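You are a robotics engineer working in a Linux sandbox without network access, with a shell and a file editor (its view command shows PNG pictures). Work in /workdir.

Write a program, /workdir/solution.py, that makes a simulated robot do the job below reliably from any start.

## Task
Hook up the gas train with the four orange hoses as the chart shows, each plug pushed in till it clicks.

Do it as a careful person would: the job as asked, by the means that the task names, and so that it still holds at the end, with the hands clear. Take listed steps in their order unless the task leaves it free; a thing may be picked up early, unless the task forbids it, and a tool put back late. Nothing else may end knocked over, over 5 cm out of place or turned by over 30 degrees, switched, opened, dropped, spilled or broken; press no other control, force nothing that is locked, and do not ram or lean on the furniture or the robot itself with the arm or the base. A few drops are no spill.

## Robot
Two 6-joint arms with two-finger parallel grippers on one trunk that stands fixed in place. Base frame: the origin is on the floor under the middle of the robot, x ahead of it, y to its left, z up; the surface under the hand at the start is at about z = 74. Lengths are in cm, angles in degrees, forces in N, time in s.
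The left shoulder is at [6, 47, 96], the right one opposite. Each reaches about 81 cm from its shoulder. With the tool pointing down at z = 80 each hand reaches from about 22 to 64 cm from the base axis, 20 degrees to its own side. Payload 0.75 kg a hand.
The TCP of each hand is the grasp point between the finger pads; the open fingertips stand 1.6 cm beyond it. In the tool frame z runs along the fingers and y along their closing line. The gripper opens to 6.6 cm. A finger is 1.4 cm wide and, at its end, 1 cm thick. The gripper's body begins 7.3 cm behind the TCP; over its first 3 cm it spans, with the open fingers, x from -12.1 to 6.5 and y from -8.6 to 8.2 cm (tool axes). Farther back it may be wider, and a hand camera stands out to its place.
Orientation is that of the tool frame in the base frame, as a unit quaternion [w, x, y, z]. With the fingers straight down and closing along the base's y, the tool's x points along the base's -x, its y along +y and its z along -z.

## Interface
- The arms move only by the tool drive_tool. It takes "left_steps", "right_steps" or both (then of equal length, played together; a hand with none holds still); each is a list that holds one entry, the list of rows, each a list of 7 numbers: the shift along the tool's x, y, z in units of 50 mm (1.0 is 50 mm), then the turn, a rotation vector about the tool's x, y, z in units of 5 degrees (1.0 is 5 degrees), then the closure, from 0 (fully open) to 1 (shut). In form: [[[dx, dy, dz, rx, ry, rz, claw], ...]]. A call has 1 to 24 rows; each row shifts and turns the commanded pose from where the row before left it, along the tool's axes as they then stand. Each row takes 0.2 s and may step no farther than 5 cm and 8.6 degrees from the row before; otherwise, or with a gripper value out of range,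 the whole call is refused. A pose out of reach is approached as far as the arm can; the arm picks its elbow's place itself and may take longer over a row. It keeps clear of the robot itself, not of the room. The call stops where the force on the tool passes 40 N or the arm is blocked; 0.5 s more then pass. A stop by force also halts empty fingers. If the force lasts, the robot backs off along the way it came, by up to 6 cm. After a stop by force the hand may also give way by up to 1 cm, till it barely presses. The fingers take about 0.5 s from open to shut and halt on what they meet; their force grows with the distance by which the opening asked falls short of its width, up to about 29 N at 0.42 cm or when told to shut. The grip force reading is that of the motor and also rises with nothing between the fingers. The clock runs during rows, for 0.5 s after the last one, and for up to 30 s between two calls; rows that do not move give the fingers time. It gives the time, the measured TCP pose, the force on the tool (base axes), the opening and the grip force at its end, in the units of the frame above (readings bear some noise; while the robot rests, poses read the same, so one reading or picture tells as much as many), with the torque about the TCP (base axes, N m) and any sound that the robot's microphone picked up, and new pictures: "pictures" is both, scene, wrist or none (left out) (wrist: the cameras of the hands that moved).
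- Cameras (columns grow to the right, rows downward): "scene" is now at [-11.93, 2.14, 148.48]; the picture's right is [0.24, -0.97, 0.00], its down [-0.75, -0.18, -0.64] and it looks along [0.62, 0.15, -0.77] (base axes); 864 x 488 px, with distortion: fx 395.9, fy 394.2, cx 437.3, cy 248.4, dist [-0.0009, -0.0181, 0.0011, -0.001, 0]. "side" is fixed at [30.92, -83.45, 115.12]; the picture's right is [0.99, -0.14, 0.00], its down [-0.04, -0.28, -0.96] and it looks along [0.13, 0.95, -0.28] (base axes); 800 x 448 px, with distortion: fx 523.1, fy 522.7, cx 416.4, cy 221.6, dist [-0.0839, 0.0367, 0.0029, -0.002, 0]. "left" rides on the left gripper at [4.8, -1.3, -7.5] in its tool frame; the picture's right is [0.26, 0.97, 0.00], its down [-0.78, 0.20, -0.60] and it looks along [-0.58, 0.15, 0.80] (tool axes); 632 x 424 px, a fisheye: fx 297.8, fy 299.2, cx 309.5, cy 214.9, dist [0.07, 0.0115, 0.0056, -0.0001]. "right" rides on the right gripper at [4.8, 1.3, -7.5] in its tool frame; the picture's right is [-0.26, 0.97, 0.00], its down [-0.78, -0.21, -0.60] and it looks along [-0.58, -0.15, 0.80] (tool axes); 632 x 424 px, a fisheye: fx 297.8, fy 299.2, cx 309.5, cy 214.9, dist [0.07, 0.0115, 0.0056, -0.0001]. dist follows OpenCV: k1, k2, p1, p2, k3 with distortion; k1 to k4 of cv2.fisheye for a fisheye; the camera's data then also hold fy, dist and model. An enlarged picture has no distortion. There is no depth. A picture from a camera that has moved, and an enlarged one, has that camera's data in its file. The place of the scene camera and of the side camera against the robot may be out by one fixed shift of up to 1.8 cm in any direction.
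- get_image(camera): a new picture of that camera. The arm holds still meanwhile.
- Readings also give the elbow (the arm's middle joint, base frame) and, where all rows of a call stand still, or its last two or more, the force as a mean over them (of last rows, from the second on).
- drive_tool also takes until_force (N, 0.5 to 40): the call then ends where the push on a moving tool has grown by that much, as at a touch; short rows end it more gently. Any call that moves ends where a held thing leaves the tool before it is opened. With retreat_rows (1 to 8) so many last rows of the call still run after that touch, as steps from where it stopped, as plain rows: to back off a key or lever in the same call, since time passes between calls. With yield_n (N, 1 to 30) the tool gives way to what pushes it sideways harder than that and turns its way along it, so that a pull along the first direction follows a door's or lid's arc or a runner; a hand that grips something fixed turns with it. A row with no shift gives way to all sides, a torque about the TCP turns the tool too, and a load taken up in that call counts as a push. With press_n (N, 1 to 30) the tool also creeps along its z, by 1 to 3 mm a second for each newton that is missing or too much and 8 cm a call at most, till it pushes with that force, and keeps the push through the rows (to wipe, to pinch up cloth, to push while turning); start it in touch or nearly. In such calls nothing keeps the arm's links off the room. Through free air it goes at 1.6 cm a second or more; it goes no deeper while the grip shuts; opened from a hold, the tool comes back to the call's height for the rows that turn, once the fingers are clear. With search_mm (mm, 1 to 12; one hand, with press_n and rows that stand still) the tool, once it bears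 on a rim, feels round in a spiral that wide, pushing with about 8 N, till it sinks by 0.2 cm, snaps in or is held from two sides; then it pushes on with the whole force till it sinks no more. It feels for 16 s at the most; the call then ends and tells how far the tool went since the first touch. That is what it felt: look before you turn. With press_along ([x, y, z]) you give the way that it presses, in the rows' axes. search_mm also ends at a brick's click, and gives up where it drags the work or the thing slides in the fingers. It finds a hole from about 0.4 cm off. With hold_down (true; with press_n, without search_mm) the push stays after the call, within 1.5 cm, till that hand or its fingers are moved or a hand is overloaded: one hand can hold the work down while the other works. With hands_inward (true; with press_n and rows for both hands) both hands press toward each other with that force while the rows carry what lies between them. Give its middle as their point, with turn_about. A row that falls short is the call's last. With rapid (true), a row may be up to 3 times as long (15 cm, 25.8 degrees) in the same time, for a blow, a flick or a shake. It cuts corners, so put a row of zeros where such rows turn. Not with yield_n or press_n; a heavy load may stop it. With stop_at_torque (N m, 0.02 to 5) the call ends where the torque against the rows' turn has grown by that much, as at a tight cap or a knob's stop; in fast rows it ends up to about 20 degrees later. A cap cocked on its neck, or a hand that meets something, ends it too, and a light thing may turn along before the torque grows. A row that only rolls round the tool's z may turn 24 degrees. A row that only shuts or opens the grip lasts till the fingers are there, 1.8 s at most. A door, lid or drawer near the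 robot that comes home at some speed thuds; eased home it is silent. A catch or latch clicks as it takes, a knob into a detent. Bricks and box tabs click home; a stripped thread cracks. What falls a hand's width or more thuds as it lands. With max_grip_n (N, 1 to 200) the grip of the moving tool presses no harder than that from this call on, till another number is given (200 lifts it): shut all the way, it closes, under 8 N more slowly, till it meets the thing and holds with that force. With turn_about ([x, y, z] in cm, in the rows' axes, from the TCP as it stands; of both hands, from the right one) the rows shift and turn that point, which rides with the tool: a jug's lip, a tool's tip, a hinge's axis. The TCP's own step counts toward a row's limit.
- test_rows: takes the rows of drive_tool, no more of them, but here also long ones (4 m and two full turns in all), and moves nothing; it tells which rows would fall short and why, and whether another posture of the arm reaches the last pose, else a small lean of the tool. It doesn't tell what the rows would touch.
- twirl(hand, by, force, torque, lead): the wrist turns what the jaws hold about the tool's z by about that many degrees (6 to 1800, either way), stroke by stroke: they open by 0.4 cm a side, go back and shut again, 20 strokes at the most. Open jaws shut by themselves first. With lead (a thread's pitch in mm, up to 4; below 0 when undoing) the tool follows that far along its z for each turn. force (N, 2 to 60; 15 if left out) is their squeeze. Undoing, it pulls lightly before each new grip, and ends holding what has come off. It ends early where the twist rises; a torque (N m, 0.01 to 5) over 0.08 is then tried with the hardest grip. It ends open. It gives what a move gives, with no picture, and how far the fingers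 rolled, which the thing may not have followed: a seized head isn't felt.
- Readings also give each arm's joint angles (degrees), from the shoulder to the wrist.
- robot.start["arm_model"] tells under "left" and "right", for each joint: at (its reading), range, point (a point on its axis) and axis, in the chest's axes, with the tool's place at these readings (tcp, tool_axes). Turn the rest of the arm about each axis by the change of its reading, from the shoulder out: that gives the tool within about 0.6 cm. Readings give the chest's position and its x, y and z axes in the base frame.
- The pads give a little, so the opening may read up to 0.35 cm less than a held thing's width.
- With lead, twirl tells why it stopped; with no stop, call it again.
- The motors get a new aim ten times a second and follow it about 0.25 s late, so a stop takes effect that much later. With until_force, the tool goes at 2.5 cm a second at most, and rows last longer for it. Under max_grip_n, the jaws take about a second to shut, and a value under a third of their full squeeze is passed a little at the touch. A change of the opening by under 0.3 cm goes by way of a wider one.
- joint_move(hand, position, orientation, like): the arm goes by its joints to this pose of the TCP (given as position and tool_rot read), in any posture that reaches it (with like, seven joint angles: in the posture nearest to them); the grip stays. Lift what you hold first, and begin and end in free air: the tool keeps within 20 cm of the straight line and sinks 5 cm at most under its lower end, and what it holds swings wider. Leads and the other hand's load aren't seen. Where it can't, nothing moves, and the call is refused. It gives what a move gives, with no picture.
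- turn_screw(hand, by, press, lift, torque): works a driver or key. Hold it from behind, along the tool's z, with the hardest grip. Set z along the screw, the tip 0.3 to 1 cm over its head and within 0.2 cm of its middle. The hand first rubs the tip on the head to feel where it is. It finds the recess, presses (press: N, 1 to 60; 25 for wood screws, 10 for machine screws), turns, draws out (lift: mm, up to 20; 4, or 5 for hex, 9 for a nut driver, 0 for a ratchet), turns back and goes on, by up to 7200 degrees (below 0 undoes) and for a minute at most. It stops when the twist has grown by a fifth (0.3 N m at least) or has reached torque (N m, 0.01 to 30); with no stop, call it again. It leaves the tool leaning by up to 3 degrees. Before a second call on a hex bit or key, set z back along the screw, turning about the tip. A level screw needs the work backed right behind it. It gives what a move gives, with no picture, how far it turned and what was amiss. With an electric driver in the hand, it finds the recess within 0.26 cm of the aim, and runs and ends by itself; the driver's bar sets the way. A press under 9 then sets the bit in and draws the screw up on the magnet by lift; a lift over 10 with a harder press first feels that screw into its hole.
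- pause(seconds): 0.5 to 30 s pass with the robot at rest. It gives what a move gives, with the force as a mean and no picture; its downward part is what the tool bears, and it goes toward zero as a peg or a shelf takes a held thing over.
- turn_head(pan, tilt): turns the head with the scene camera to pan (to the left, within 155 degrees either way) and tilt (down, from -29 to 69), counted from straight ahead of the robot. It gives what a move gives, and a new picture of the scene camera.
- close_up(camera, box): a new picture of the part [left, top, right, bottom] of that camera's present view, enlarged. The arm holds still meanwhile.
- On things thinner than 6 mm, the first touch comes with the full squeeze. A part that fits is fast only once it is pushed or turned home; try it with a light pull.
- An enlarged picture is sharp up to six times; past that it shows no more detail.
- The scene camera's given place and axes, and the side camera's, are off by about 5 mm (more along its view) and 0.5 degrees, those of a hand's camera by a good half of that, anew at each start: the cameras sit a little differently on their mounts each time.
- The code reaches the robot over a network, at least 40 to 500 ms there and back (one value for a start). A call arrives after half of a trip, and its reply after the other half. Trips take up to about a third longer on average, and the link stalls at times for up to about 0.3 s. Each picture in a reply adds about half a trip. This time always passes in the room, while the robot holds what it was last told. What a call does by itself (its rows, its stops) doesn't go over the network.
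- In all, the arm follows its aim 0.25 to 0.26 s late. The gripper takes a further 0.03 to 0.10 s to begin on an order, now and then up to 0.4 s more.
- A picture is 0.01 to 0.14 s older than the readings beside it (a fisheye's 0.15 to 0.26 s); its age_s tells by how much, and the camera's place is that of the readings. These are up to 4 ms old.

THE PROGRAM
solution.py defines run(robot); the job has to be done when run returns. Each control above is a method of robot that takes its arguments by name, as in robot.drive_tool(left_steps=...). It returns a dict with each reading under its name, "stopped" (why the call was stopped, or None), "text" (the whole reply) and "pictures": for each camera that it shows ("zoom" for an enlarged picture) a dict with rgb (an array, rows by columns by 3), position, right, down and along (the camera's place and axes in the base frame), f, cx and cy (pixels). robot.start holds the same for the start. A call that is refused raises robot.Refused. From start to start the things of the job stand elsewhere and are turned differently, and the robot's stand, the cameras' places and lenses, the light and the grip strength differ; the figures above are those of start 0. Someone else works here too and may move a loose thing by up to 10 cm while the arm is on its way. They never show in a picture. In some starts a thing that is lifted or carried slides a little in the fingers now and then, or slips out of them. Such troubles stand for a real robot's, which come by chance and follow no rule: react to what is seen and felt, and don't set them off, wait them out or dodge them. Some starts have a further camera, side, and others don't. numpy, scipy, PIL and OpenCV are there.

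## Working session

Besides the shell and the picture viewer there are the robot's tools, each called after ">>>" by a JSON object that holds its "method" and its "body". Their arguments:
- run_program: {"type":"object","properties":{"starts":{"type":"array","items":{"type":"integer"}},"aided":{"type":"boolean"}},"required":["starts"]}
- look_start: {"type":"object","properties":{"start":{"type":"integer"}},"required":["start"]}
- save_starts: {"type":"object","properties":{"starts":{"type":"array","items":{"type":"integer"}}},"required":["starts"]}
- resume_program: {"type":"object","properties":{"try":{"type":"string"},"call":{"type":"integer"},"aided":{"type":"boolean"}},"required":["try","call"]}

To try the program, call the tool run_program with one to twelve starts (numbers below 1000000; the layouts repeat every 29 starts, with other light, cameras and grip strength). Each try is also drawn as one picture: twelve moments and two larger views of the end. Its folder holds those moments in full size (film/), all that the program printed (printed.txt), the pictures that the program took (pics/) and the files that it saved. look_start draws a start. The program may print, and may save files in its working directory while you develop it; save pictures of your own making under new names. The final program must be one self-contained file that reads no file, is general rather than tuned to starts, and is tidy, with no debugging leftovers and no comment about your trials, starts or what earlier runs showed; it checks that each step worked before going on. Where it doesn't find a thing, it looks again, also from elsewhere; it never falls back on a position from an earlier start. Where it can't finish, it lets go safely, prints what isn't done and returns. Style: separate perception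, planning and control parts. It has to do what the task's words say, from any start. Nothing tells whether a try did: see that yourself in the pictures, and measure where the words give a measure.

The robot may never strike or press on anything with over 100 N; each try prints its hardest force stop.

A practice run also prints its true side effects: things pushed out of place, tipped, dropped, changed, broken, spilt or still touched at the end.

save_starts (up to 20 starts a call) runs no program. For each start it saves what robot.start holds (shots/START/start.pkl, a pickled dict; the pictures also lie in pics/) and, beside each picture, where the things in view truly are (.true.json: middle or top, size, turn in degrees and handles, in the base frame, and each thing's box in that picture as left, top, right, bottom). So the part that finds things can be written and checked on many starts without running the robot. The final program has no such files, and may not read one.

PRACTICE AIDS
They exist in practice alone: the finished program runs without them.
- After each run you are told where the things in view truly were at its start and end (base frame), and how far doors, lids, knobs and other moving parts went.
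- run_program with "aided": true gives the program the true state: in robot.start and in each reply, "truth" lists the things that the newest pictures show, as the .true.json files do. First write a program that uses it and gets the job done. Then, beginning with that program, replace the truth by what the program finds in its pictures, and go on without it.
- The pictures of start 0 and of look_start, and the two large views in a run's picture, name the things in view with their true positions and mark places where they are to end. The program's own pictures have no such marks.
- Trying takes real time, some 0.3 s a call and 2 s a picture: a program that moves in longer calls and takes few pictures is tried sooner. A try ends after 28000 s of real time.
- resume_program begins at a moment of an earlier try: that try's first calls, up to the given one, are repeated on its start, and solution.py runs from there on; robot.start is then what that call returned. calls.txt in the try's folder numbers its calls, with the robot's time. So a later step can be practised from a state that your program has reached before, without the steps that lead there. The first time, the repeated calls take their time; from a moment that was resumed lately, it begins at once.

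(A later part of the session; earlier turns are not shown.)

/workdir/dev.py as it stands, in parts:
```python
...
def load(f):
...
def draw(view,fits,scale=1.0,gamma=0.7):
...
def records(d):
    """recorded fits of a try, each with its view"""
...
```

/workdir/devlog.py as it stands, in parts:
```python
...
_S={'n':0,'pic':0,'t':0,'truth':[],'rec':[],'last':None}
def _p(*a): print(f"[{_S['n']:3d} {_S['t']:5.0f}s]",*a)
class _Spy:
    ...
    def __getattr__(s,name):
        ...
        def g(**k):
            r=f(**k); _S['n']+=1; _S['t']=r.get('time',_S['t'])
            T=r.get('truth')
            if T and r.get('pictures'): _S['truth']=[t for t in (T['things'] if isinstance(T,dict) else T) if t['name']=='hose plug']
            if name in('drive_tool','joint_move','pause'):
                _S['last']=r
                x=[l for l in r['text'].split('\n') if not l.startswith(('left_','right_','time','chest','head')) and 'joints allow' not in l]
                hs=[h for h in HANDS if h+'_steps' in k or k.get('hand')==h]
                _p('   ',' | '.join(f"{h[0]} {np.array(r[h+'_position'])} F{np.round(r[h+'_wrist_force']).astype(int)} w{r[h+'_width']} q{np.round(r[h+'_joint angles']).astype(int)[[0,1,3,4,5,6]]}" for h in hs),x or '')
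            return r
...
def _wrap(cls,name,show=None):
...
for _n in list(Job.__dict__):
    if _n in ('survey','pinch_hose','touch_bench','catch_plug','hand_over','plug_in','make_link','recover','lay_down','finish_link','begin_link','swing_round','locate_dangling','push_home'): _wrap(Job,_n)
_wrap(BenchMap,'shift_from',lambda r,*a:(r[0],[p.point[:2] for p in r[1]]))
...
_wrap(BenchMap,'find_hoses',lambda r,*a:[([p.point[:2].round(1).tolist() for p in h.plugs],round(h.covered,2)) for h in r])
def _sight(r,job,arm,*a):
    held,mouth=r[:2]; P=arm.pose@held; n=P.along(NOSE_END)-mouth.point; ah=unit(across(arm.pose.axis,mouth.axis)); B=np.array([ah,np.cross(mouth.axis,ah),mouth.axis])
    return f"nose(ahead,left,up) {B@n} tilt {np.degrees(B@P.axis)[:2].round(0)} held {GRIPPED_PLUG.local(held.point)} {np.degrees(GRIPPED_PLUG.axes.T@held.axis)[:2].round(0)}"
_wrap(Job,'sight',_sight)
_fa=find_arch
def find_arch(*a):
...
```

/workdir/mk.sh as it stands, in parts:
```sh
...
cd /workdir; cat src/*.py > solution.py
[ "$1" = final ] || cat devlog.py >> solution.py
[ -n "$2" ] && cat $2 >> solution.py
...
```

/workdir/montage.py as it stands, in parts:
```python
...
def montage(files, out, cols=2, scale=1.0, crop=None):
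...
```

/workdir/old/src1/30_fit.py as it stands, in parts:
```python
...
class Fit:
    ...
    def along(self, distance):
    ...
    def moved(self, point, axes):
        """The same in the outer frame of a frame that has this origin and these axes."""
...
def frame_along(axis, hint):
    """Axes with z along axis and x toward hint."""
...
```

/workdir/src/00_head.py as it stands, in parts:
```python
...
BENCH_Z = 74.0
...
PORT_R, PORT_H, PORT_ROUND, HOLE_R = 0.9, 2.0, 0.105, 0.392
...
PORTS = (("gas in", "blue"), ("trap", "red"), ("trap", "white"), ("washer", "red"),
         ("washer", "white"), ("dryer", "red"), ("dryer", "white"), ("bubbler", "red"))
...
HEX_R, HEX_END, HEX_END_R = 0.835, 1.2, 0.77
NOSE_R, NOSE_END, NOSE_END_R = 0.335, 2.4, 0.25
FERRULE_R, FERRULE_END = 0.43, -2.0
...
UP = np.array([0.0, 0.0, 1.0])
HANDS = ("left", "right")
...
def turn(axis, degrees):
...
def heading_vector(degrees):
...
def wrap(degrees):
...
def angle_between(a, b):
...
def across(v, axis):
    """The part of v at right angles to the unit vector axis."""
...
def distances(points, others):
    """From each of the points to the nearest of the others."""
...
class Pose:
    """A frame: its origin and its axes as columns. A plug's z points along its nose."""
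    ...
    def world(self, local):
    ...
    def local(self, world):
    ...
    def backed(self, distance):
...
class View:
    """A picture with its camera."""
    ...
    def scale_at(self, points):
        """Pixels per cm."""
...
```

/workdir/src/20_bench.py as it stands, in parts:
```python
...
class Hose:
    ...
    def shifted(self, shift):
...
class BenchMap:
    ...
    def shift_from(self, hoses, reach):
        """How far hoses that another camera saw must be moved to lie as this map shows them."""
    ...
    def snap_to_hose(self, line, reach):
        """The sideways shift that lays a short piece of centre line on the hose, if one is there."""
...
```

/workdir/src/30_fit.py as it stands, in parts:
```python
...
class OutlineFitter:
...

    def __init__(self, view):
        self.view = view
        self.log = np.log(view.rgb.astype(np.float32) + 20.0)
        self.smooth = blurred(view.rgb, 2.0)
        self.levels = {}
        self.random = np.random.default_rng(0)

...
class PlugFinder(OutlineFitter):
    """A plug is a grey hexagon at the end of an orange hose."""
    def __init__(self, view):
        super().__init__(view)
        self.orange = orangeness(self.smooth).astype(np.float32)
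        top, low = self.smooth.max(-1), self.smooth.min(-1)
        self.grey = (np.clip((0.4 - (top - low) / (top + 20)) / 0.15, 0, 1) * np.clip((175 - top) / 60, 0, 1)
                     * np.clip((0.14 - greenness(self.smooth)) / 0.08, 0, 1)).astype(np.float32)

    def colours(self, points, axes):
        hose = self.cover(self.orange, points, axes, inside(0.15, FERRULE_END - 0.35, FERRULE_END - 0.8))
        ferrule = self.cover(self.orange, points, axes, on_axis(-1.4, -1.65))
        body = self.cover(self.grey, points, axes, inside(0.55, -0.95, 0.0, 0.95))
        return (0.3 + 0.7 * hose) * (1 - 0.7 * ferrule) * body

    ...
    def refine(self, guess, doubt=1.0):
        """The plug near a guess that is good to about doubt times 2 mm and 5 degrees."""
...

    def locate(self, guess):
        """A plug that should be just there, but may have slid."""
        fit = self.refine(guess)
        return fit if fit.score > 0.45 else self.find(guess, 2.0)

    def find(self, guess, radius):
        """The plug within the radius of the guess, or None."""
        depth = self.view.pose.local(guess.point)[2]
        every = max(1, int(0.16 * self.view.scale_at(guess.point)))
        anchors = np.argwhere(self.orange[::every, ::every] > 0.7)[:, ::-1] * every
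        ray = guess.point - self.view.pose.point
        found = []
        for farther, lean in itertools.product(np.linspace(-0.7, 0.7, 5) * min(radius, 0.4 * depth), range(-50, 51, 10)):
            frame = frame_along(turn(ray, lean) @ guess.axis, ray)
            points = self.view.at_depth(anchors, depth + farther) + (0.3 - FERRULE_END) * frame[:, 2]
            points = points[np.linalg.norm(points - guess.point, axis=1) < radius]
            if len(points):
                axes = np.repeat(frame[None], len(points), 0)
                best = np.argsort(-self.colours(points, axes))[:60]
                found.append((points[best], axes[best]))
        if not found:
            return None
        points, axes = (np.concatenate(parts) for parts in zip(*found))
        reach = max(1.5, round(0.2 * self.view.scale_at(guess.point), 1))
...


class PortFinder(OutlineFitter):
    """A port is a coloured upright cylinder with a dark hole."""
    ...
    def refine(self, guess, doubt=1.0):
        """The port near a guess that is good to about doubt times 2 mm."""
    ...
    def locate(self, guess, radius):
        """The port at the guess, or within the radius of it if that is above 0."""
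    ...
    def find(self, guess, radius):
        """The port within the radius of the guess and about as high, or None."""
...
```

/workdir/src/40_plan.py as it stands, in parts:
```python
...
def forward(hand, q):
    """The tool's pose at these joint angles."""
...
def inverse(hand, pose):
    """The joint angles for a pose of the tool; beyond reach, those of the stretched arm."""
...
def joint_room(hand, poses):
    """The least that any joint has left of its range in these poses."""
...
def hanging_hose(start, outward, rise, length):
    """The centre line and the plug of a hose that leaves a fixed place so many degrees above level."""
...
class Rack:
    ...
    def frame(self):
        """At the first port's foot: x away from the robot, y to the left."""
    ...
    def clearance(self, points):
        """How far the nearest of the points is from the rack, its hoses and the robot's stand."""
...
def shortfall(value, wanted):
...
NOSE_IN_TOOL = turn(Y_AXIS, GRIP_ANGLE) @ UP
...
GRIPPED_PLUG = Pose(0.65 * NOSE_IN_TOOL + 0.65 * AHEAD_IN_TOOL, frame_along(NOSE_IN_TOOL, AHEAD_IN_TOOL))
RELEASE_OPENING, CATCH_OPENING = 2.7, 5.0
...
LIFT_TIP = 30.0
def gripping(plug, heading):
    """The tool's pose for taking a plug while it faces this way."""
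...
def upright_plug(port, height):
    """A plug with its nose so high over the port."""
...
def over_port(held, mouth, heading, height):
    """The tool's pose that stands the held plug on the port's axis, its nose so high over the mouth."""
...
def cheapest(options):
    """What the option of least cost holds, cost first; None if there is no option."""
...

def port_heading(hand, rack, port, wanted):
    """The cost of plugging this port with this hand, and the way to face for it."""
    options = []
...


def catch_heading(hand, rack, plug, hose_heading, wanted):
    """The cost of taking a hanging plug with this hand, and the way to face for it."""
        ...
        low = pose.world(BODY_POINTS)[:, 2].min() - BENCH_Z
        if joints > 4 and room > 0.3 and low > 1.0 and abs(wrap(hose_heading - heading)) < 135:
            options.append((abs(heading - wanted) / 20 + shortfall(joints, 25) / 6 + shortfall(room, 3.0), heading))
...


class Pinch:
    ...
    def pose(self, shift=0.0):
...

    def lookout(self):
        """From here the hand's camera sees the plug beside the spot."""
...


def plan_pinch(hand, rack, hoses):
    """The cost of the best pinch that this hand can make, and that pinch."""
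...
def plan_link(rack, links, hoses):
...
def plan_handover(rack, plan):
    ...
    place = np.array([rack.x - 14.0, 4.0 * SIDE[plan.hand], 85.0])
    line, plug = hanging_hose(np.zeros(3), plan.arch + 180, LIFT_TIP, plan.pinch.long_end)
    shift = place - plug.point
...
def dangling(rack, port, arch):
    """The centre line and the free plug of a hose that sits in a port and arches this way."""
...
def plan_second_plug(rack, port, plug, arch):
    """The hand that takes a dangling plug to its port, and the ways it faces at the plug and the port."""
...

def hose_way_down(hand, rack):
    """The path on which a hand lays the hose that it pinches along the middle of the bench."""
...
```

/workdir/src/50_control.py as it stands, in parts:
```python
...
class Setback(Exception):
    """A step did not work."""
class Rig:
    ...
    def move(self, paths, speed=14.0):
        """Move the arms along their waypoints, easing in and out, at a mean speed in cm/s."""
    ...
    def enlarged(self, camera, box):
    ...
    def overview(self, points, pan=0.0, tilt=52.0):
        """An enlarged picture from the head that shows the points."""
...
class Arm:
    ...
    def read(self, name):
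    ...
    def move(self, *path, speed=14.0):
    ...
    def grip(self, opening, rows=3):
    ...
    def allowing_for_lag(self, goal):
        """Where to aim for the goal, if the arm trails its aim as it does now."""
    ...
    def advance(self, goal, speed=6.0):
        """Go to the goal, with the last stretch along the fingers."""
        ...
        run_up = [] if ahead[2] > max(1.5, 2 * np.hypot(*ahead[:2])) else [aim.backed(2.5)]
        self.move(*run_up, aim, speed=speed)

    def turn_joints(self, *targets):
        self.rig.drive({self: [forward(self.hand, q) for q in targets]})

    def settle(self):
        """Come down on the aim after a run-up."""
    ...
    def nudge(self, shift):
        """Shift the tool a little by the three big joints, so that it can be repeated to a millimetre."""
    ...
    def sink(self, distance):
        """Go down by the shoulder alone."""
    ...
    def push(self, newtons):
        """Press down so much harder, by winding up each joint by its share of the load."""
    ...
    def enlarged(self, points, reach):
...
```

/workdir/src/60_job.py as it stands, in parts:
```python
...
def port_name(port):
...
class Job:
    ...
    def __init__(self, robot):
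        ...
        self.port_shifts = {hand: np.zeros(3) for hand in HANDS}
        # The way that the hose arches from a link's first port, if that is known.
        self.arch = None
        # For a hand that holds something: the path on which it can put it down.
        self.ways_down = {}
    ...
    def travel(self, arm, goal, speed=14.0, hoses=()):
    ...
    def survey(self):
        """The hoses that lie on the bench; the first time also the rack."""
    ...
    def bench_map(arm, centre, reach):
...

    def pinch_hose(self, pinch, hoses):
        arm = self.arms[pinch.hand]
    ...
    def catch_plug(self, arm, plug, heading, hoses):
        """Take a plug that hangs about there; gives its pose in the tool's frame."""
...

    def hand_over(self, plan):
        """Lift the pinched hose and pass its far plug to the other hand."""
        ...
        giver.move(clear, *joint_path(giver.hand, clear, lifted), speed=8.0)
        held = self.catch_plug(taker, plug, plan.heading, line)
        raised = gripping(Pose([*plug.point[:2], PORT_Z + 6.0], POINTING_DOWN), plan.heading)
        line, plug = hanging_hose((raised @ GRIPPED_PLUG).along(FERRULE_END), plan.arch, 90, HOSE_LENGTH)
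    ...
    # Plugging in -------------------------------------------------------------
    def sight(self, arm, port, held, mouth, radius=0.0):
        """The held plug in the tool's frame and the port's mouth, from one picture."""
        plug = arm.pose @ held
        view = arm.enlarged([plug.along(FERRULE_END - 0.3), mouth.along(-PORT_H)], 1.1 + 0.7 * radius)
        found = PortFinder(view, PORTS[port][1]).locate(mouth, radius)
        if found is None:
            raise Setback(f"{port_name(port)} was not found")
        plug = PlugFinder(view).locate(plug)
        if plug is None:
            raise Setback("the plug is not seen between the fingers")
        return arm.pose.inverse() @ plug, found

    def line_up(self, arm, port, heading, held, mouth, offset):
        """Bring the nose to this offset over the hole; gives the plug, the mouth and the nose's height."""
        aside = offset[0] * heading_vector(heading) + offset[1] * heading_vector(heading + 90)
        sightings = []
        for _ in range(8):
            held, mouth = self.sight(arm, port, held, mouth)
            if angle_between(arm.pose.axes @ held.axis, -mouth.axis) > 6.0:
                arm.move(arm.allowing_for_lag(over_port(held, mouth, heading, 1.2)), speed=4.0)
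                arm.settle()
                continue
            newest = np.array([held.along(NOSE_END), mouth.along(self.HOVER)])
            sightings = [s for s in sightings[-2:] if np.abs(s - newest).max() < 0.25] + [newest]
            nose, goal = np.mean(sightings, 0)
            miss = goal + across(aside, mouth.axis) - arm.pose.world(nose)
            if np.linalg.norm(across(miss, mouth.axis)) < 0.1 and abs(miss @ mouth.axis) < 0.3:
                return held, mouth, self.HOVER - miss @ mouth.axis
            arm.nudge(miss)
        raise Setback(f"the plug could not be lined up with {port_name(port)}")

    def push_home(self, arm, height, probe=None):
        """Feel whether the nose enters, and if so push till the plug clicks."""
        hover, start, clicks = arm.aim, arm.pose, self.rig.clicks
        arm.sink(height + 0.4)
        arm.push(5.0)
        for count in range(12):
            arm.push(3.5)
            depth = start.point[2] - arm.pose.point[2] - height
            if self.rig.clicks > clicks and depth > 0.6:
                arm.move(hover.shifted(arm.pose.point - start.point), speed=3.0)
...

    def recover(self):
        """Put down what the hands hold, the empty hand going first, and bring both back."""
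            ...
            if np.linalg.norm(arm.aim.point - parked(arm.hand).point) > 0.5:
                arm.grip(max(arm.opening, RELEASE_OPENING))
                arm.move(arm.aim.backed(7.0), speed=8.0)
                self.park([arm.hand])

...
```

```bash
cd /workdir; f=runs/024_start1/printed.txt; sed -n '/== plug_in \[5/,/Setback/p' $f | head -48 | grep -v "PlugFinder" | cut -c1-140; sed -n '/203   376s/,/Setback/p' $f | cut -c1-170 | tail -14;  sed -n '/419   765s/,/463   858s/p' $f | cut -c1-170
```

```text
[ 79   152s] == plug_in [5, 0]
[ 80   157s]     r [48.08 -5.76 95.91] F[-3 -6  1] w1.56 q[ 60  32  85 -78  54 106] 
[ 81   159s]     r [48.86 -5.61 95.18] F[-4 -6  1] w1.55 q[ 59  34  84 -79  53 107] 
[ 82   159s] PortFinder locate [52.15 -7.96 89.34] [0.06 0.01 1.  ] s0.69 d[-1.04 -2.07 -0.26] 
[ 82   159s] sight nose(ahead,left,up) [-2.51  2.2   2.71] tilt [7. 0.] held [0.12 0.08 0.03] [-2. -0.]
[ 83   163s]     r [51.25 -7.9  93.23] F[ 1  1 -2] w1.55 q[ 54  34  83 -72  48  98] 
[ 84   163s] PortFinder locate [52.21 -7.96 89.42] [0.07 0.01 1.  ] s0.67 d[ 0.05 -0.01  0.08] 
[ 84   163s] sight nose(ahead,left,up) [-0.33 -0.13  0.79] tilt [ 6. -2.] held [-0.01  0.08 -0.06] [3. 1.]
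[ 85   167s]     r [51.82 -7.79 93.47] F[-3 -3 -2] w1.55 q[ 53  34  80 -61  47  90] 
[ 86   169s]     r [51.87 -7.8  94.16] F[-6 -6  0] w1.55 q[ 52  33  80 -60  46  89] 
[ 87   169s] PortFinder locate [52.14 -7.84 89.5 ] [0.06 0.01 1.  ] s0.73 d[-0.07  0.13  0.08] 
[ 87   169s] sight nose(ahead,left,up) [ 0.17 -0.04  1.55] tilt [-2.  2.] held [ 0.22  0.13 -0.01] [ 1. -0.]
[ 88   172s]     r [51.84 -7.8  93.36] F[-3 -4  2] w1.55 q[ 53  34  80 -60  46  89] 
[ 89   172s] PortFinder locate [52.18 -7.82 89.5 ] [0.07 0.01 1.  ] s0.71 d[0.03 0.02 0.  ] 
[ 89   172s] sight nose(ahead,left,up) [-0.14 -0.04  0.73] tilt [-7.  2.] held [0.13 0.12 0.02] [-4. -1.]
[ 90   175s]     r [52.2  -7.82 94.1 ] F[1 0 2] w1.55 q[ 54  35  81 -71  48  98] 
[ 91   177s]     r [51.61 -7.67 93.71] F[-3 -5  1] w1.55 q[ 54  34  82 -72  48  99] 
[ 92   177s] PortFinder locate [52.21 -7.96 89.39] [0.07 0.01 1.  ] s0.69 d[ 0.03 -0.14 -0.11] 
[ 92   177s] sight nose(ahead,left,up) [0.05 0.13 1.3 ] tilt [ 7. -1.] held [-0.02  0.09 -0.03] [3. 0.]
[ 93   180s]     r [51.82 -7.86 93.26] F[-4 -5 -1] w1.55 q[ 53  34  79 -60  47  88] 
[ 94   182s]     r [51.91 -7.83 93.74] F[-4 -4  1] w1.55 q[ 53  34  79 -60  47  88] 
[ 95   182s] PortFinder locate [52.13 -7.85 89.42] [0.07 0.01 1.  ] s0.72 d[-0.08  0.11  0.03] 
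[ 95   182s] sight nose(ahead,left,up) [-0.07 -0.1   1.17] tilt [-6.  1.] held [0.1  0.13 0.04] [-3. -1.]
[ 96   184s]     r [52.2  -7.86 94.13] F[1 0 2] w1.55 q[ 54  35  81 -71  48  97] 
[ 97   187s]     r [51.57 -7.67 93.75] F[-2 -4  1] w1.55 q[ 54  34  82 -71  48  98] 
[ 98   187s] PortFinder locate [52.19 -7.97 89.44] [0.07 0.01 1.  ] s0.69 d[ 0.06 -0.12  0.02] 
[ 98   187s] sight nose(ahead,left,up) [-0.08  0.14  1.33] tilt [ 7. -1.] held [-0.13  0.07 -0.07] [4. 0.]
[ 99   189s]     r [52.01 -7.97 93.34] F[-4 -5  1] w1.55 q[ 52  34  79 -59  47  87] 
[100   192s]     r [52.13 -7.88 93.75] F[-3 -2  1] w1.55 q[ 52  34  78 -59  47  86] 
[101   192s] PortFinder locate [52.16 -7.82 89.57] [0.06 0.01 1.  ] s0.72 d[-0.03  0.15  0.13] 
[101   192s] sight nose(ahead,left,up) [ 0.39 -0.21  1.05] tilt [-3.  1.] held [0.21 0.15 0.01] [ 1. -0.]
[102   194s]     r [51.75 -7.71 93.23] F[-3 -5  1] w1.55 q[ 53  34  79 -59  47  87] 
[103   194s] PortFinder locate [52.1  -7.82 89.42] [0.07 0.01 1.  ] s0.71 d[-0.06  0.01 -0.15] 
[103   194s] sight nose(ahead,left,up) [-0.22  0.    0.65] tilt [-6.  0.] held [0.06 0.1  0.04] [-2. -0.]
[104   198s]     r [51.9  -7.7  92.98] F[-4 -4  2] w1.55 q[ 52  35  79 -59  47  87] 
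[105   198s] PortFinder locate [52.2  -7.85 89.36] [0.07 0.01 1.  ] s0.70 d[ 0.1  -0.03 -0.06] 
[105   198s] sight nose(ahead,left,up) [-0.3   0.05  0.45] tilt [-11.   1.] held [0.09 0.12 0.08] [-7. -1.]
[106   201s]     r [52.23 -7.92 94.01] F[0 0 3] w1.55 q[ 54  35  82 -77  49 102] 
[215   398s]     r [33.97 -3.82 78.22] F[ 2  4 -3] w0.5 q[ 57  46  74   0  62 -22] 
[215   398s] == hand_over []
[216   402s]     r [ 30.63  -8.75 102.  ] F[4 4 1] w0.5 q[ 58   1 102  -2  48   4] 
[216   402s] == catch_plug [0]
[217   407s]     l [27.61  3.2  90.16] F[0 5 2] w5.05 q[ 86  36  94 -73  77 116] 
[218   408s]     l [28.97  3.12 89.45] F[-1  5  2] w5.05 q[ 84  37  94 -74  75 116] 
[219   408s] PlugFinder find [41.84  1.94 85.65] [ 0.1   0.14 -0.98] s0.39 d[ 2.7  -2.06  0.65] true [39.3, 4.5, 86.1] yaw -103.0 tilt 21
[220   412s]     l [37.37  1.62 87.82] F[-2  5  2] w5.05 q[ 74  42  85 -76  67 113] 
[221   412s] PlugFinder find [39.14  2.08 86.3 ] [ 0.18  0.2  -0.96] s0.33 d[-2.69  0.14  0.65] true [40.0, 4.0, 86.2] yaw -104.0 tilt 22
[222   416s]     l [38.47  1.9  86.72] F[-3  6  2] w5.05 q[ 74  45  85 -82  68 114] 
[223   416s] PlugFinder find [38.93  2.25 86.25] [ 0.28  0.26 -0.92] s0.43 d[-0.21  0.17 -0.05] true [40.0, 4.0, 86.2] yaw -104.0 tilt 22
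[224   419s]     l [38.57  1.86 86.75] F[-2  6  2] w1.45 q[ 74  46  84 -83  69 114] 
[225   419s] PlugFinder find None true [39.9, 3.4, 86.0] yaw -107.0 tilt 18
Setback: the hanging plug was not found
[419   765s] find_hoses [([[44.4, 22.0], [44.3, -8.9]], 0.1)]
[419   765s] PLAN (6, 7) right heading 0 arch 125.0 pinch [44.16 11.56 74.37] long 18.5 hd -100 tip 0 lean 20 open 2.8 cpu 0.8
[419   765s] == pinch_hose []
[420   772s]     l [38.55 22.44 88.12] F[-3  3  1] w2.75 q[ 42   9 117 -16  38 -46] 
[421   773s]     l [39.09 21.93 85.87] F[-4  2  2] w2.75 q[ 42  13 117 -18  34 -45] 
[422   773s] shift_from (array([-0.23, -2.76,  0.  ]), [array([43.02, 19.2 ])])
[423   777s]     l [42.66  9.1  78.43] F[-3  4  2] w2.75 q[ 51  39  88 -22  39 -33] 
[424   777s] snap_to_hose [-0.19  0.03 -0.  ]
[425   779s]     l [42.71  8.88 76.92] F[-3  4  2] w2.75 q[ 51  41  88 -21  38 -33] 
[426   779s] snap_to_hose [-0.05  0.01 -0.  ]
[426   779s] == touch_bench []
[427   780s]     l [42.87  8.83 76.43] F[-9  9 11] w2.82 q[ 51  42  87 -22  38 -33] 
[428   781s]     l [42.91  8.81 76.41] F[-13  11  17] w2.9 q[ 51  42  87 -22  38 -33] 
[429   783s]     l [43.29  8.5  76.28] F[-8  7 10] w0.0 q[ 51  43  86 -22  37 -33] 
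[430   784s]     l [42.68  9.36 77.35] F[-4  4  2] w0.0 q[ 51  40  88 -21  39 -33] ['stopped in row 6 (left hand): the held thing left the tool; the commanded pose is now
Setback: stopped in row 6 (left hand): the held thing left the tool; the commanded pose is now the measured one
[430   784s] == recover []
[431   786s]     l [42.77  9.18 77.37] F[-1  0  1] w2.68 q[ 51  41  88 -21  38 -33] 
[432   788s]     l [40.63  9.78 83.14] F[ 4 -5 -3] w2.68 q[ 52  32  92 -20  44 -34] 
[433   793s]     l [ 28.04  42.96 103.45] F[4 0 2] w2.68 q[  9 -26 120   1  85   8] 
[433   793s] == begin_link []
[433   793s] == survey []
[435   794s] find_hoses [([[43.7, 22.1], [44.8, -8.8]], 0.08)]
[435   794s] PLAN (6, 7) right heading 0 arch 125.0 pinch [42.98 17.59 74.37] long 24.5 hd -76 tip 15 lean 10 open 2.7 cpu 1.1
[435   794s] == pinch_hose []
[436   801s]     l [39.31 24.66 88.09] F[-4  3  0] w2.68 q[ 32   8 119   6  36 -49] 
[437   802s]     l [39.89 24.24 85.74] F[-2  2  1] w2.68 q[ 32  12 119   7  32 -50] 
[438   802s] shift_from (array([ 0.07, -2.18,  0.  ]), [array([42.67, 19.88])])
[439   805s]     l [42.06 16.07 78.44] F[-4  3  2] w2.68 q[ 40  30 105   2  27 -40] 
[440   805s] snap_to_hose [-0.03 -0.01  0.  ]
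[441   807s]     l [42.35 15.82 77.01] F[-4  3  1] w2.68 q[ 40  33 104   3  25 -40] 
[442   807s] snap_to_hose [-0.02 -0.01  0.  ]
[442   807s] == touch_bench []
[443   808s]     l [42.49 15.74 76.17] F[-5  5  5] w2.73 q[ 40  34 104   3  24 -40] 
[444   809s]     l [42.53 15.75 76.12] F[-12  10  16] w2.78 q[ 40  34 103   3  25 -40] 
[445   811s]     l [42.23 15.41 75.94] F[-12   8  14] w0.58 q[ 41  35 103   3  25 -40] 
[446   813s]     l [41.81 16.44 79.19] F[ 4 -4 -4] w0.58 q[ 40  29 106   2  28 -40] 
[446   813s] == hand_over []
[447   817s]     l [ 30.23   9.05 102.1 ] F[ 1  0 -2] w0.58 q[ 58   0 102  -2  49   4] 
[447   817s] == catch_plug [0]
[448   822s]     r [27.45 -3.46 90.51] F[ 0 -5  2] w5.03 q[ 86  35  95 -72  76 116] 
[449   823s]     r [28.92 -3.35 89.71] F[-1 -4  2] w5.03 q[ 84  36  95 -74  74 117] 
[450   823s] PlugFinder find [45.23 -7.24 88.98] [ 0.27 -0.04 -0.96] s0.35 d[ 6.09 -3.24  3.98] true [52.4, -7.0, 90.8] yaw -73.0 tilt 2
[451   828s]     r [40.58 -7.09 90.45] F[-2 -5  2] w5.03 q[ 69  35 101 -94  66 131] 
[452   828s] PlugFinder find None true [52.4, -7.0, 90.8] yaw -73.0 tilt 2
Setback: the hanging plug was not found
[452   828s] == recover []
[453   831s]     r [40.62 -7.06 90.45] F[-2 -4  2] w5.03 q[ 69  35 101 -94  66 132] 
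[454   833s]     r [34.26 -7.05 91.55] F[ 2  6 -3] w5.03 q[ 78  32 105 -88  72 132] 
[455   838s]     r [ 28.08 -42.99 104.  ] F[4 2 2] w5.03 q[ 10 -26 119   1  87   9] 
[456   840s]     l [ 30.12   9.07 104.09] F[-1  0 -3] w0.58 q[58 -1 99 -2 52  4] 
[457   844s]     l [36.73  2.71 97.8 ] F[-4  4  0] w0.58 q[ 48  22  80  23  57 -51] 
[458   848s]     l [37.24 11.75 77.47] F[-2  1  2] w0.58 q[ 44  34 101  19  36 -61] 
[459   850s]     l [37.24 11.78 77.44] F[-1  0  1] w2.69 q[ 44  34 101  19  36 -61] 
[460   852s]     l [37.04 13.64 83.3 ] F[ 4 -4 -3] w2.69 q[ 42  25 102  16  44 -59] 
[461   856s]     l [ 27.98  42.92 103.4 ] F[ 4 -1  1] w2.69 q[ 10 -26 120   1  86   9] 
[461   856s] == begin_link []
[461   856s] == survey []
[463   858s] find_hoses [([[40.3, -12.9], [37.9, 17.9]], 0.09)]
```

```bash
cd /workdir; rm -f v/a.png; python3 - <<'E'
from dev import *
R=records('runs/024_start1'); ims=[]
for r in R:
    if r['cls']=='PlugFinder' and r['n'] in (450,219,221,225,89,105):
        v=View(load(r['file'])); ims.append(draw(v,[(plug_outline,r['res'] and Pose(*r['res'][:2]))],1.0)); print(r['n'],r['file'],v.rgb.shape,v.scale_at(r['guess'][0]))
        if r['n']==450: print([t['centre'] for t in r['truth']])
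montage(ims,'v/a.png',3,0.85)
E
```

```text
89 runs/024_start1/pics/110_zoom.json (632, 632, 3) 61.081169800775726
105 runs/024_start1/pics/129_zoom.json (632, 632, 3) 64.39185235414006
219 runs/024_start1/pics/253_zoom.json (632, 632, 3) 29.79249547594717
221 runs/024_start1/pics/255_zoom.json (632, 632, 3) 56.91082924718576
225 runs/024_start1/pics/260_zoom.json (632, 632, 3) 73.4978016964597
450 runs/024_start1/pics/495_zoom.json (632, 632, 3) 30.14862408005403
[[27.9, 13.2, 100.5], [38.4, -0.5, 79.9], [52.5, 17.0, 90.8], [52.4, 5.0, 90.8], [52.5, 1.1, 90.8], [52.4, -7.0, 90.8], [52.5, 26.0, 90.8], [52.5, 13.0, 90.8]]
```

View /workdir/v/a.png

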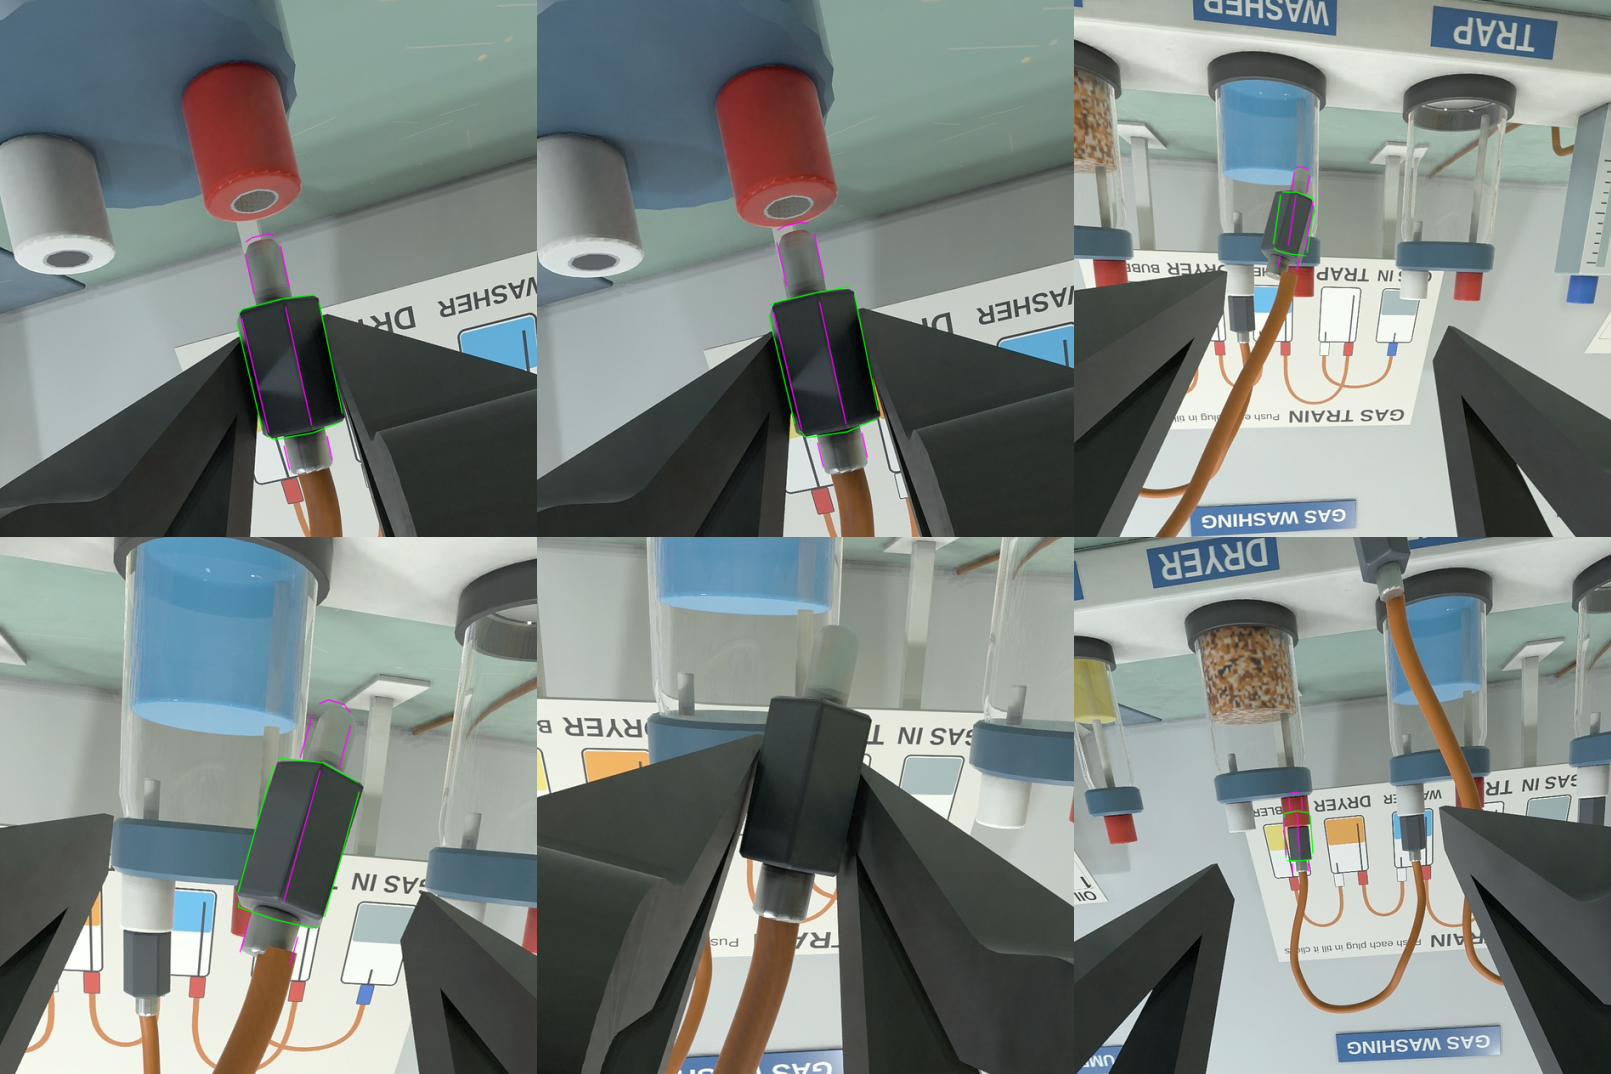

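```bash
cd /workdir; cat > ed.py <<'E'
def sub(f,a,b):
    f='/workdir/'+f; s=open(f).read(); assert s.count(a)==1,(f,a,s.count(a)); open(f,'w').write(s.replace(a,b))
def between(f,a,b,new):
    f='/workdir/'+f; s=open(f).read(); i=s.index(a); j=s.index(b,i) if b else len(s); open(f,'w').write(s[:i]+new+s[j:])
E
python3 - <<'E'
from ed import *
f='src/30_fit.py'
between(f,'        self.grey = (','    def colours','''        darker = 0.65 - top / np.percentile(top, 90)
        self.grey = np.clip((0.45 - (top - low) / (top + 20)) / 0.15, 0, 1) * np.clip(darker / 0.2, 0, 1)
        self.grey = self.grey.astype(np.float32)

''')
between(f,'    def locate(self, guess):','    def find(self, guess, radius)','''    def locate(self, guess):
        """A plug that should be just there, but may have rolled or slid."""
        fits = [self.refine(Pose(guess.point, guess.axes @ turn(UP, roll)), doubt) for roll, doubt in ((0, 1.0), (30, 2.0))]
        if max(fit.score for fit in fits) < 0.45:
            fits.append(self.find(guess, 2.0))
        return max((fit for fit in fits if fit and fit.score > 0.3), key=lambda fit: fit.score, default=None)

''')
s=open('/workdir/'+f).read().rstrip('\n')+'''


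class Average:
    """The mean of several sightings of one thing. It starts afresh when the thing has clearly moved."""

    def __init__(self, guess, trust):
        self.pose, self.count, self.trust = guess, 0, trust

    def add(self, pose):
        """The guess counts as so many sightings of the axis as it is trusted, and as none of the place."""
        if np.linalg.norm(pose.point - self.pose.point) > 0.35:
            self.count = 0
        if angle_between(pose.axis, self.pose.axis) > 12.0:
            self.trust = 0
        self.count, self.trust = min(self.count + 1, 4), min(self.trust + 1, 6)
        axis = self.pose.axis + (pose.axis - self.pose.axis) / self.trust
        self.pose = Pose(self.pose.point + (pose.point - self.pose.point) / self.count, frame_along(axis, pose.axes[:, 0]))


'''
open('/workdir/'+f,'w').write(s)

f='src/40_plan.py'
between(f,'    def lookout(self):','def plan_pinch','''    def lookout(self, farther=0.0):
        """From here the hand's camera sees the plug beside the spot."""
        return self.pose(self.hose.plugs[0].along(0.3 + farther) - self.spot).backed(14.0)


''')
sub(f,"line, plug = hanging_hose(np.zeros(3), plan.arch + 180, LIFT_TIP, plan.pinch.long_end)","line, plug = hanging_hose(np.zeros(3), plan.arch + 180, LIFT_TIP - plan.pinch.tip, plan.pinch.long_end)")
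between(f,'def port_heading','def catch_heading','''def port_headings(hand, rack, port):
    """The ways that this hand can face with a plug in this port, each with a cost."""
    options = []
    for heading in range(-60, 61, 5):
        seated, over = (gripping(upright_plug(rack.ports[port], height), heading) for height in (-1.2, 4.5))
        joints = joint_room(hand, [seated, over, over.backed(4.0), seated.backed(7.0)])
        room = rack.room(seated.shifted(1.5 * UP), RELEASE_OPENING)
        if joints > 5 and room > 0.2:
            options.append((shortfall(joints, 25) / 6 + 4 * shortfall(room, 1.0), heading))
    return options


def port_heading(hand, rack, port, wanted):
    """The cost of plugging this port with this hand, and the way to face for it."""
    return cheapest([(cost + abs(heading - wanted) / 20, heading) for cost, heading in port_headings(hand, rack, port)])


''')
sub(f,"if joints > 4 and room > 0.3 and low","if joints > 4 and room > 1.5 and low")
sub(f,'''def hose_way_down''','''def plan_swing(rack, port, arch):
    """The hand that takes a seated plug, and the ways it faces before and after it has turned the hose forward."""
    wanted = np.copysign(140.0, arch) - arch
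    options = []
    for hand in HANDS:
        for (cost, start), (more, end) in itertools.product(port_headings(hand, rack, port), repeat=2):
            if abs(wrap(arch - start)) < 135:
                options.append((abs(end - start - wanted) / 6 + cost + more, hand, start, end))
    best = cheapest(options)
    return best and best[1:]


def hose_way_down''')

f='src/50_control.py'
sub(f,'''    def turn_joints(self''','''    def relax(self, lag):
        """Stop pressing: aim as far off the present pose as the arm trailed in free air."""
        self.move(lag @ self.pose, speed=3.0)

    @property
    def lag(self):
        """What takes the tool's pose to its aim."""
        return self.aim @ self.pose.inverse()

    def turn_joints(self''')
sub(f,'''        self.move(*run_up, aim, speed=speed)
''','''        self.move(*run_up, aim, speed=speed)
        if np.linalg.norm(self.read("wrist_force")) > 18.0:
            raise Setback("the hand met something")
''')

f='src/60_job.py'
between(f,'    TRIES = ','    def __init__','''    TRIES = ((0.22, 0.0), (0.44, 0.0), (0.0, 0.0), (0.22, 0.15), (0.22, -0.15), (0.66, 0.0), (-0.22, 0.0))

''')
between(f,"        # The way that the hose arches","        # For a hand that holds","")
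between(f,'    def pinch_hose','    def hand_over','''    def look_for_hose(self, arm, pinch, hoses):
        """How far the hose lies from where the head's camera saw it."""
        plug = pinch.hose.plugs[0]
        self.travel(arm, pinch.lookout().backed(2.5))
        for farther in (0.0, -3.5, 3.5):
            arm.move(pinch.lookout(farther), speed=6.0)
            shift, plugs = self.bench_map(arm, plug.point, 13.0).shift_from(hoses, 6.0)
            if shift is not None and distances([plug.point + shift], [p.point for p in plugs])[0] < 1.2:
                return shift
        raise Setback("the hose is no longer where it lay")

    def pinch_hose(self, pinch, hoses):
        arm = self.arms[pinch.hand]
        arm.opening = pinch.opening
        shift = self.look_for_hose(arm, pinch, hoses)
        for height, reach in ((8.0, 1.3), (3.2, 1.1), (1.6, 0.8)):
            arm.advance(pinch.pose(shift).backed(height))
            aside = self.bench_map(arm, pinch.spot + shift, 5.0).snap_to_hose(pinch.piece + shift, reach)
            if aside is None:
                raise Setback("the hose is no longer where it lay")
            shift = shift + aside
        if not self.scene_shift.any():
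            self.scene_shift = shift * [1, 0, 0]
            self.rack.ports = self.rack.ports + self.scene_shift
        self.touch_bench(arm, pinch.pose(shift))
        for opening in (1.6, 0.0) if pinch.lean else (0.0,):
            drop = (arm.opening - max(opening, 0.5)) / 2 * abs(np.sin(np.radians(pinch.lean)))
            arm.move(arm.aim.shifted(-drop * UP), speed=3.0)
            arm.grip(opening, rows=4)
        arm.move(arm.aim.backed(4.5), speed=5.0)
        if not 0.25 < arm.width < 0.9:
            raise Setback("the fingers did not close on one hose")
        self.ways_down[arm.hand] = hose_way_down(arm.hand, self.rack)

    @staticmethod
    def touch_bench(arm, goal):
        """Step along the fingers till their tips rest lightly on the bench."""
        free = arm.support
        for _ in range(9):
            offset, lag = goal.local(arm.pose.point), arm.lag
            step = max(0.45, -offset[2] - 0.8)
            arm.move(arm.aim.shifted(goal.axes @ [*np.clip(-offset[:2], -0.3, 0.3), step]), speed=3.0)
            progress = goal.local(arm.pose.point)[2] - offset[2]
            if offset[2] + progress > -1.2 and arm.support > free + (2.0 if progress < 0.35 * step else 5.0):
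                return arm.relax(lag)
        raise Setback("the fingertips did not find the bench")

    # Taking a hanging plug ---------------------------------------------------
    @staticmethod
    def look_for_plug(arm, guess, radius):
        view = arm.enlarged([guess.along(NOSE_END), guess.along(FERRULE_END - 1.0)], radius)
        plug = PlugFinder(view).find(guess, radius)
        return plug if plug and plug.point[2] > BENCH_Z + 2.0 and plug.axis[2] < -0.5 else None

    def spot_hanging_plug(self, arm, guess, heading, hoses):
        """Face a plug that should hang about there, and find it."""
        arm.opening = CATCH_OPENING
        lookout = gripping(guess, heading).backed(11.0).shifted(-2.5 * UP)
        self.travel(arm, lookout.backed(2.0), hoses=hoses)
        for shift, radius in (((0, 0, 0), 7.0), ((0, 0, 0), 7.0), ((2.5, 0, -2), 10.0), ((-3, 0, -2), 10.0)):
            arm.move(Pose(lookout.world(shift), lookout.axes), speed=6.0)
            plug = self.look_for_plug(arm, guess, radius)
            if plug and self.rack.clearance(plug.point[None]) > 1.5 and plug.point[0] < self.rack.x - 3.0:
                return plug
        raise Setback("the hanging plug was not found")

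    def take_plug(self, arm, plug, heading):
        """Close in on a plug before the hand and grip it; gives its pose in the tool's frame."""
        arm.advance(gripping(plug, heading).backed(4.0))
        for radius in (3.0, 1.5, 1.5, 1.5, 1.5):
            seen = self.look_for_plug(arm, plug, radius) or self.look_for_plug(arm, plug, 2 * radius)
            if seen is None:
                raise Setback("the plug went out of sight")
            plug, held = seen, arm.pose.inverse() @ seen
            if np.all(np.abs(GRIPPED_PLUG.local(held.point)) < [0.4, 0.3 * arm.opening - 0.5, 0.3]):
                arm.grip(0.0, rows=5)
                if 1.1 < arm.width < 1.85:
                    return Pose(held.point * [1, 0, 1], frame_along(held.axis * [1, 0, 1] + NOSE_IN_TOOL, held.axes[:, 0]))
                break
            arm.advance(gripping(plug, heading))
        raise Setback("the fingers did not close on the plug")

''')
sub(f,"        held = self.catch_plug(taker, plug, plan.heading, line)\n","        held = self.take_plug(taker, self.spot_hanging_plug(taker, plug, plan.heading, line), plan.heading)\n")
between(f,'    def sight(','    def recover','''    def sight(self, arm, port, held, mouth, radius=0.0):
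        """One more picture's word on the held plug, in the tool's frame, and on the port's mouth."""
        plug = arm.pose @ held.pose
        view = arm.enlarged([plug.along(FERRULE_END - 0.3), mouth.pose.along(-PORT_H)], 1.1 + 0.7 * radius)
        plug, found = PlugFinder(view).locate(plug), PortFinder(view, PORTS[port][1]).locate(mouth.pose, radius)
        if plug:
            held.add(arm.pose.inverse() @ plug)
        if found:
            mouth.add(found)
        return plug and found

    def line_up(self, arm, port, heading, held, mouth, offset):
        """Bring the nose to this offset over the hole; gives its height there."""
        aside = offset[0] * heading_vector(heading) + offset[1] * heading_vector(heading + 90)
        for count in range(9):
            if not self.sight(arm, port, held, mouth):
                arm.settle()
                continue
            plug, up = arm.pose @ held.pose, mouth.pose.axis
            miss = mouth.pose.along(self.HOVER) + across(aside, up) - plug.along(NOSE_END)
            if angle_between(plug.axis, -up) > 7.0:
                arm.move(arm.allowing_for_lag(over_port(held.pose, mouth.pose, heading, 1.2)), speed=4.0)
                arm.settle()
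            elif np.linalg.norm(across(miss, up)) > 0.1 + 0.01 * count or abs(miss @ up) > 0.3:
                arm.nudge(miss)
            else:
                return self.HOVER - miss @ up
        raise Setback(f"the plug could not be lined up with {port_name(port)}")

    def push_home(self, arm, height):
        """Feel whether the nose enters, and if so push till the plug clicks."""
        hover, lag, level, clicks = arm.aim, arm.lag, arm.pose.point[2] - height, self.rig.clicks
        arm.sink(height + 0.4)
        arm.push(5.0)
        for count in range(12):
            arm.push(3.5)
            depth = level - arm.pose.point[2]
            if self.rig.clicks > clicks and depth > 0.6:
                arm.relax(lag)
                return True
            if depth < min(0.34 + 0.07 * count, 0.7) or arm.support > 26.0:
                break
        arm.move(hover.shifted(0.5 * UP), speed=3.0)
        arm.settle()
        return False

    def plug_in(self, arm, port, heading, held):
        """Carry the held plug to the port and push it home."""
        held = Average(held, 2)
        mouth = Average(Pose(self.rack.ports[port] + self.port_shifts[arm.hand], np.eye(3)), 0)

        def over(height, before):
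            return over_port(held.pose, mouth.pose, heading, height).shifted(-before * heading_vector(heading))

        self.travel(arm, over(3.5, 4.0), speed=8.0)
        for height, before in ((2.5, 3.5), (2.0, 5.0), (3.0, 7.0)):
            arm.move(arm.allowing_for_lag(over(height, before)), speed=4.0)
            if self.sight(arm, port, held, mouth, 1.0 + before):
                break
        else:
            raise Setback(f"{port_name(port)} or the plug for it was not seen")
        arm.move(arm.allowing_for_lag(over(1.8, 0.5)), speed=4.0)
        self.sight(arm, port, held, mouth, 1.0)
        arm.move(arm.allowing_for_lag(over(0.8, 0.0)), speed=4.0)
        arm.settle()
        self.port_shifts[arm.hand] = mouth.pose.point - self.rack.ports[port]
        for offset in self.TRIES:
            if self.push_home(arm, self.line_up(arm, port, heading, held, mouth, offset)):
                self.rack.plugged.add(port)
                self.ways_down.clear()
                return self.let_go(arm)
        raise Setback(f"the plug did not go into {port_name(port)}")

    @staticmethod
    def let_go(arm):
        arm.grip(max(arm.opening, RELEASE_OPENING))
        arm.move(arm.aim.backed(7.0), speed=10.0)

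    def swing_forward(self, port, arch):
        """Turn a seated plug in its port, so that its hose hangs before the rack."""
        plan = plan_swing(self.rack, port, arch)
        if plan is None:
            raise Setback("the dangling plug is out of reach")
        hand, start, end = plan
        arm = self.arms[hand]
        plug = upright_plug(self.rack.ports[port] + self.port_shifts[hand], -HEX_END)
        arm.opening = RELEASE_OPENING
        self.travel(arm, gripping(plug, start).backed(9.0))
        arm.move(gripping(plug, start).backed(7.0), speed=6.0)
        plug = self.look_for_plug(arm, plug, 2.5)
        if plug is None:
            raise Setback(f"the plug in {port_name(port)} was not found")
        held, lag = self.take_plug(arm, plug, start), arm.lag
        count = int(abs(end - start) / 12) + 1
        for _ in range(count):
            plug = arm.pose @ held
            turned = Pose(plug.point, turn(plug.axis, (start - end) / count) @ plug.axes) @ held.inverse()
            arm.move(Pose(turned.point + arm.aim.point - (lag @ arm.pose).point, turned.axes) if 0 else lag @ turned, speed=5.0)
        self.let_go(arm)

    # The links ---------------------------------------------------------------
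    def begin_link(self, links):
        """Take a hose from the bench and plug one end in."""
        hoses = self.survey()
        plan = plan_link(self.rack, links, hoses)
        if plan is None:
            raise Setback("no hose lies within reach")
        self.pinch_hose(plan.pinch, hoses)
        held = self.hand_over(plan)
        self.plug_in(self.arms[plan.hand], plan.first, plan.heading, held)

    def finish_link(self, first, second):
        """Plug in the end that dangles from the first port."""
        lines = {arch: dangling(self.rack, first, arch)[0] - self.scene_shift for arch in range(-180, 180, 3)}
        for _ in range(4):
            arch = find_arch(self.overview(), lines)
            line, plug = dangling(self.rack, first, arch)
            plan = abs(arch) > 112 and plan_second_plug(self.rack, second, plug, arch)
            if plan:
                break
            self.swing_forward(first, arch)
        else:
            raise Setback("the dangling plug is out of reach")
        hand, at_plug, at_port = plan
        arm = self.arms[hand]
        held = self.take_plug(arm, self.spot_hanging_plug(arm, plug, at_plug, line), at_plug)
        self.ways_down[hand] = [arm.aim]
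        self.plug_in(arm, second, at_port, held)

''')
sub(f,"arm.move(Pose(turned.point + arm.aim.point - (lag @ arm.pose).point, turned.axes) if 0 else lag @ turned, speed=5.0)","arm.move(lag @ turned, speed=5.0)")
sub(f,'''                arm.grip(max(arm.opening, RELEASE_OPENING))
                arm.move(arm.aim.backed(7.0), speed=8.0)
''','''                self.let_go(arm)
''')
f='devlog.py'
sub(f,'''def _p(*a): print(f"[{_S['n']:3d} {_S['t']:5.0f}s]",*a)''','''_LOG=open('log.txt','w'); _print=print
def _p(*a): _print(f"[{_S['n']:3d} {_S['t']:5.0f}s]",*a,file=_LOG,flush=True)
def print(*a): _p(*a); _print(f"[{_S['n']}]",' '.join(map(str,a))[:90])''')
sub(f,"if not l.startswith(('left_','right_','time','chest','head'))","if not l.startswith(('left_','right_','time','chest','head','stops so far'))")
sub(f,"'catch_plug','hand_over','plug_in','make_link','recover','lay_down','finish_link','begin_link','swing_round','locate_dangling','push_home'","'take_plug','spot_hanging_plug','hand_over','plug_in','recover','finish_link','begin_link','swing_forward','push_home','unplug','bring_within_reach'")
between(f,"def _sight","    held,mouth","def _sight(r,job,arm,port,held,mouth,*a):\n")
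sub(f,"held,mouth=r[:2];","held,mouth=held.pose,mouth.pose;")
sub(f,"_wrap(Job,'sight',_sight)","_wrap(Job,'sight',_sight)\n_wrap(Job,'line_up',lambda r,*a:(a[-1],r))")
E
cat > t_plug.py <<'E'
from dev import *
for d in sys.argv[1:]:
    for r in records(d):
        if r['cls']=='PlugFinder' and r['file'] and r['fn']=='find':
            v=View(load(r['file'])); f=PlugFinder(v).find(Pose(*r['guess']),*r['args']); o=r['res']
            if f is None or o is None or np.linalg.norm(f.point-o[0])>.3 or f.score<.4: print(d,r['n'],r['args'],o and (o[0],round(o[2],2)),f and (f.point,round(float(f.score),2)))
E
time python3 t_plug.py runs/024_start1 runs/024_start6 runs/024_start7
```

```text
runs/024_start1 28 (7.0,) (array([39.44,  1.52, 84.06]), 0.5) (array([38.66,  1.66, 84.27]), 0.54)
runs/024_start1 118 (7.0,) (array([ 45.59, -13.83,  79.91]), 0.69) (array([ 45.86, -13.9 ,  79.75]), 0.71)
runs/024_start1 225 (1.5,) None (array([38.83,  1.85, 86.05]), 0.44)
runs/024_start1 291 (2.5,) (array([41.61,  2.39, 79.75]), 0.46) (array([43.96,  2.46, 78.88]), 0.39)
runs/024_start1 343 (1.5,) (array([38.29,  2.23, 86.07]), 0.46) (array([37.91,  2.15, 86.05]), 0.49)
runs/024_start1 450 (7.0,) (array([45.23, -7.24, 88.98]), 0.35) (array([46.4 , -0.85, 88.89]), 0.43)
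runs/024_start1 452 (2.5,) None None
runs/024_start1 518 (1.5,) (array([ 41.29, -10.46,  79.78]), 0.39) (array([ 41.64, -10.37,  79.6 ]), 0.41)
runs/024_start6 134 (7.0,) (array([38.7 ,  5.26, 82.18]), 0.44) (array([36.83,  4.85, 82.9 ]), 0.42)
runs/024_start6 140 (1.5,) (array([39.46,  4.36, 82.75]), 0.27) (array([40.41,  4.54, 82.72]), 0.53)
runs/024_start6 173 (7.0,) (array([52.21,  7.96, 81.11]), 0.67) (array([51.81,  7.91, 81.25]), 0.67)
runs/024_start7 281 (1.5,) (array([49.65, -5.84, 81.63]), 0.49) (array([50.14, -5.85, 81.46]), 0.6)
real	3m8.997s
user	2m43.176s
sys	0m5.608s
```

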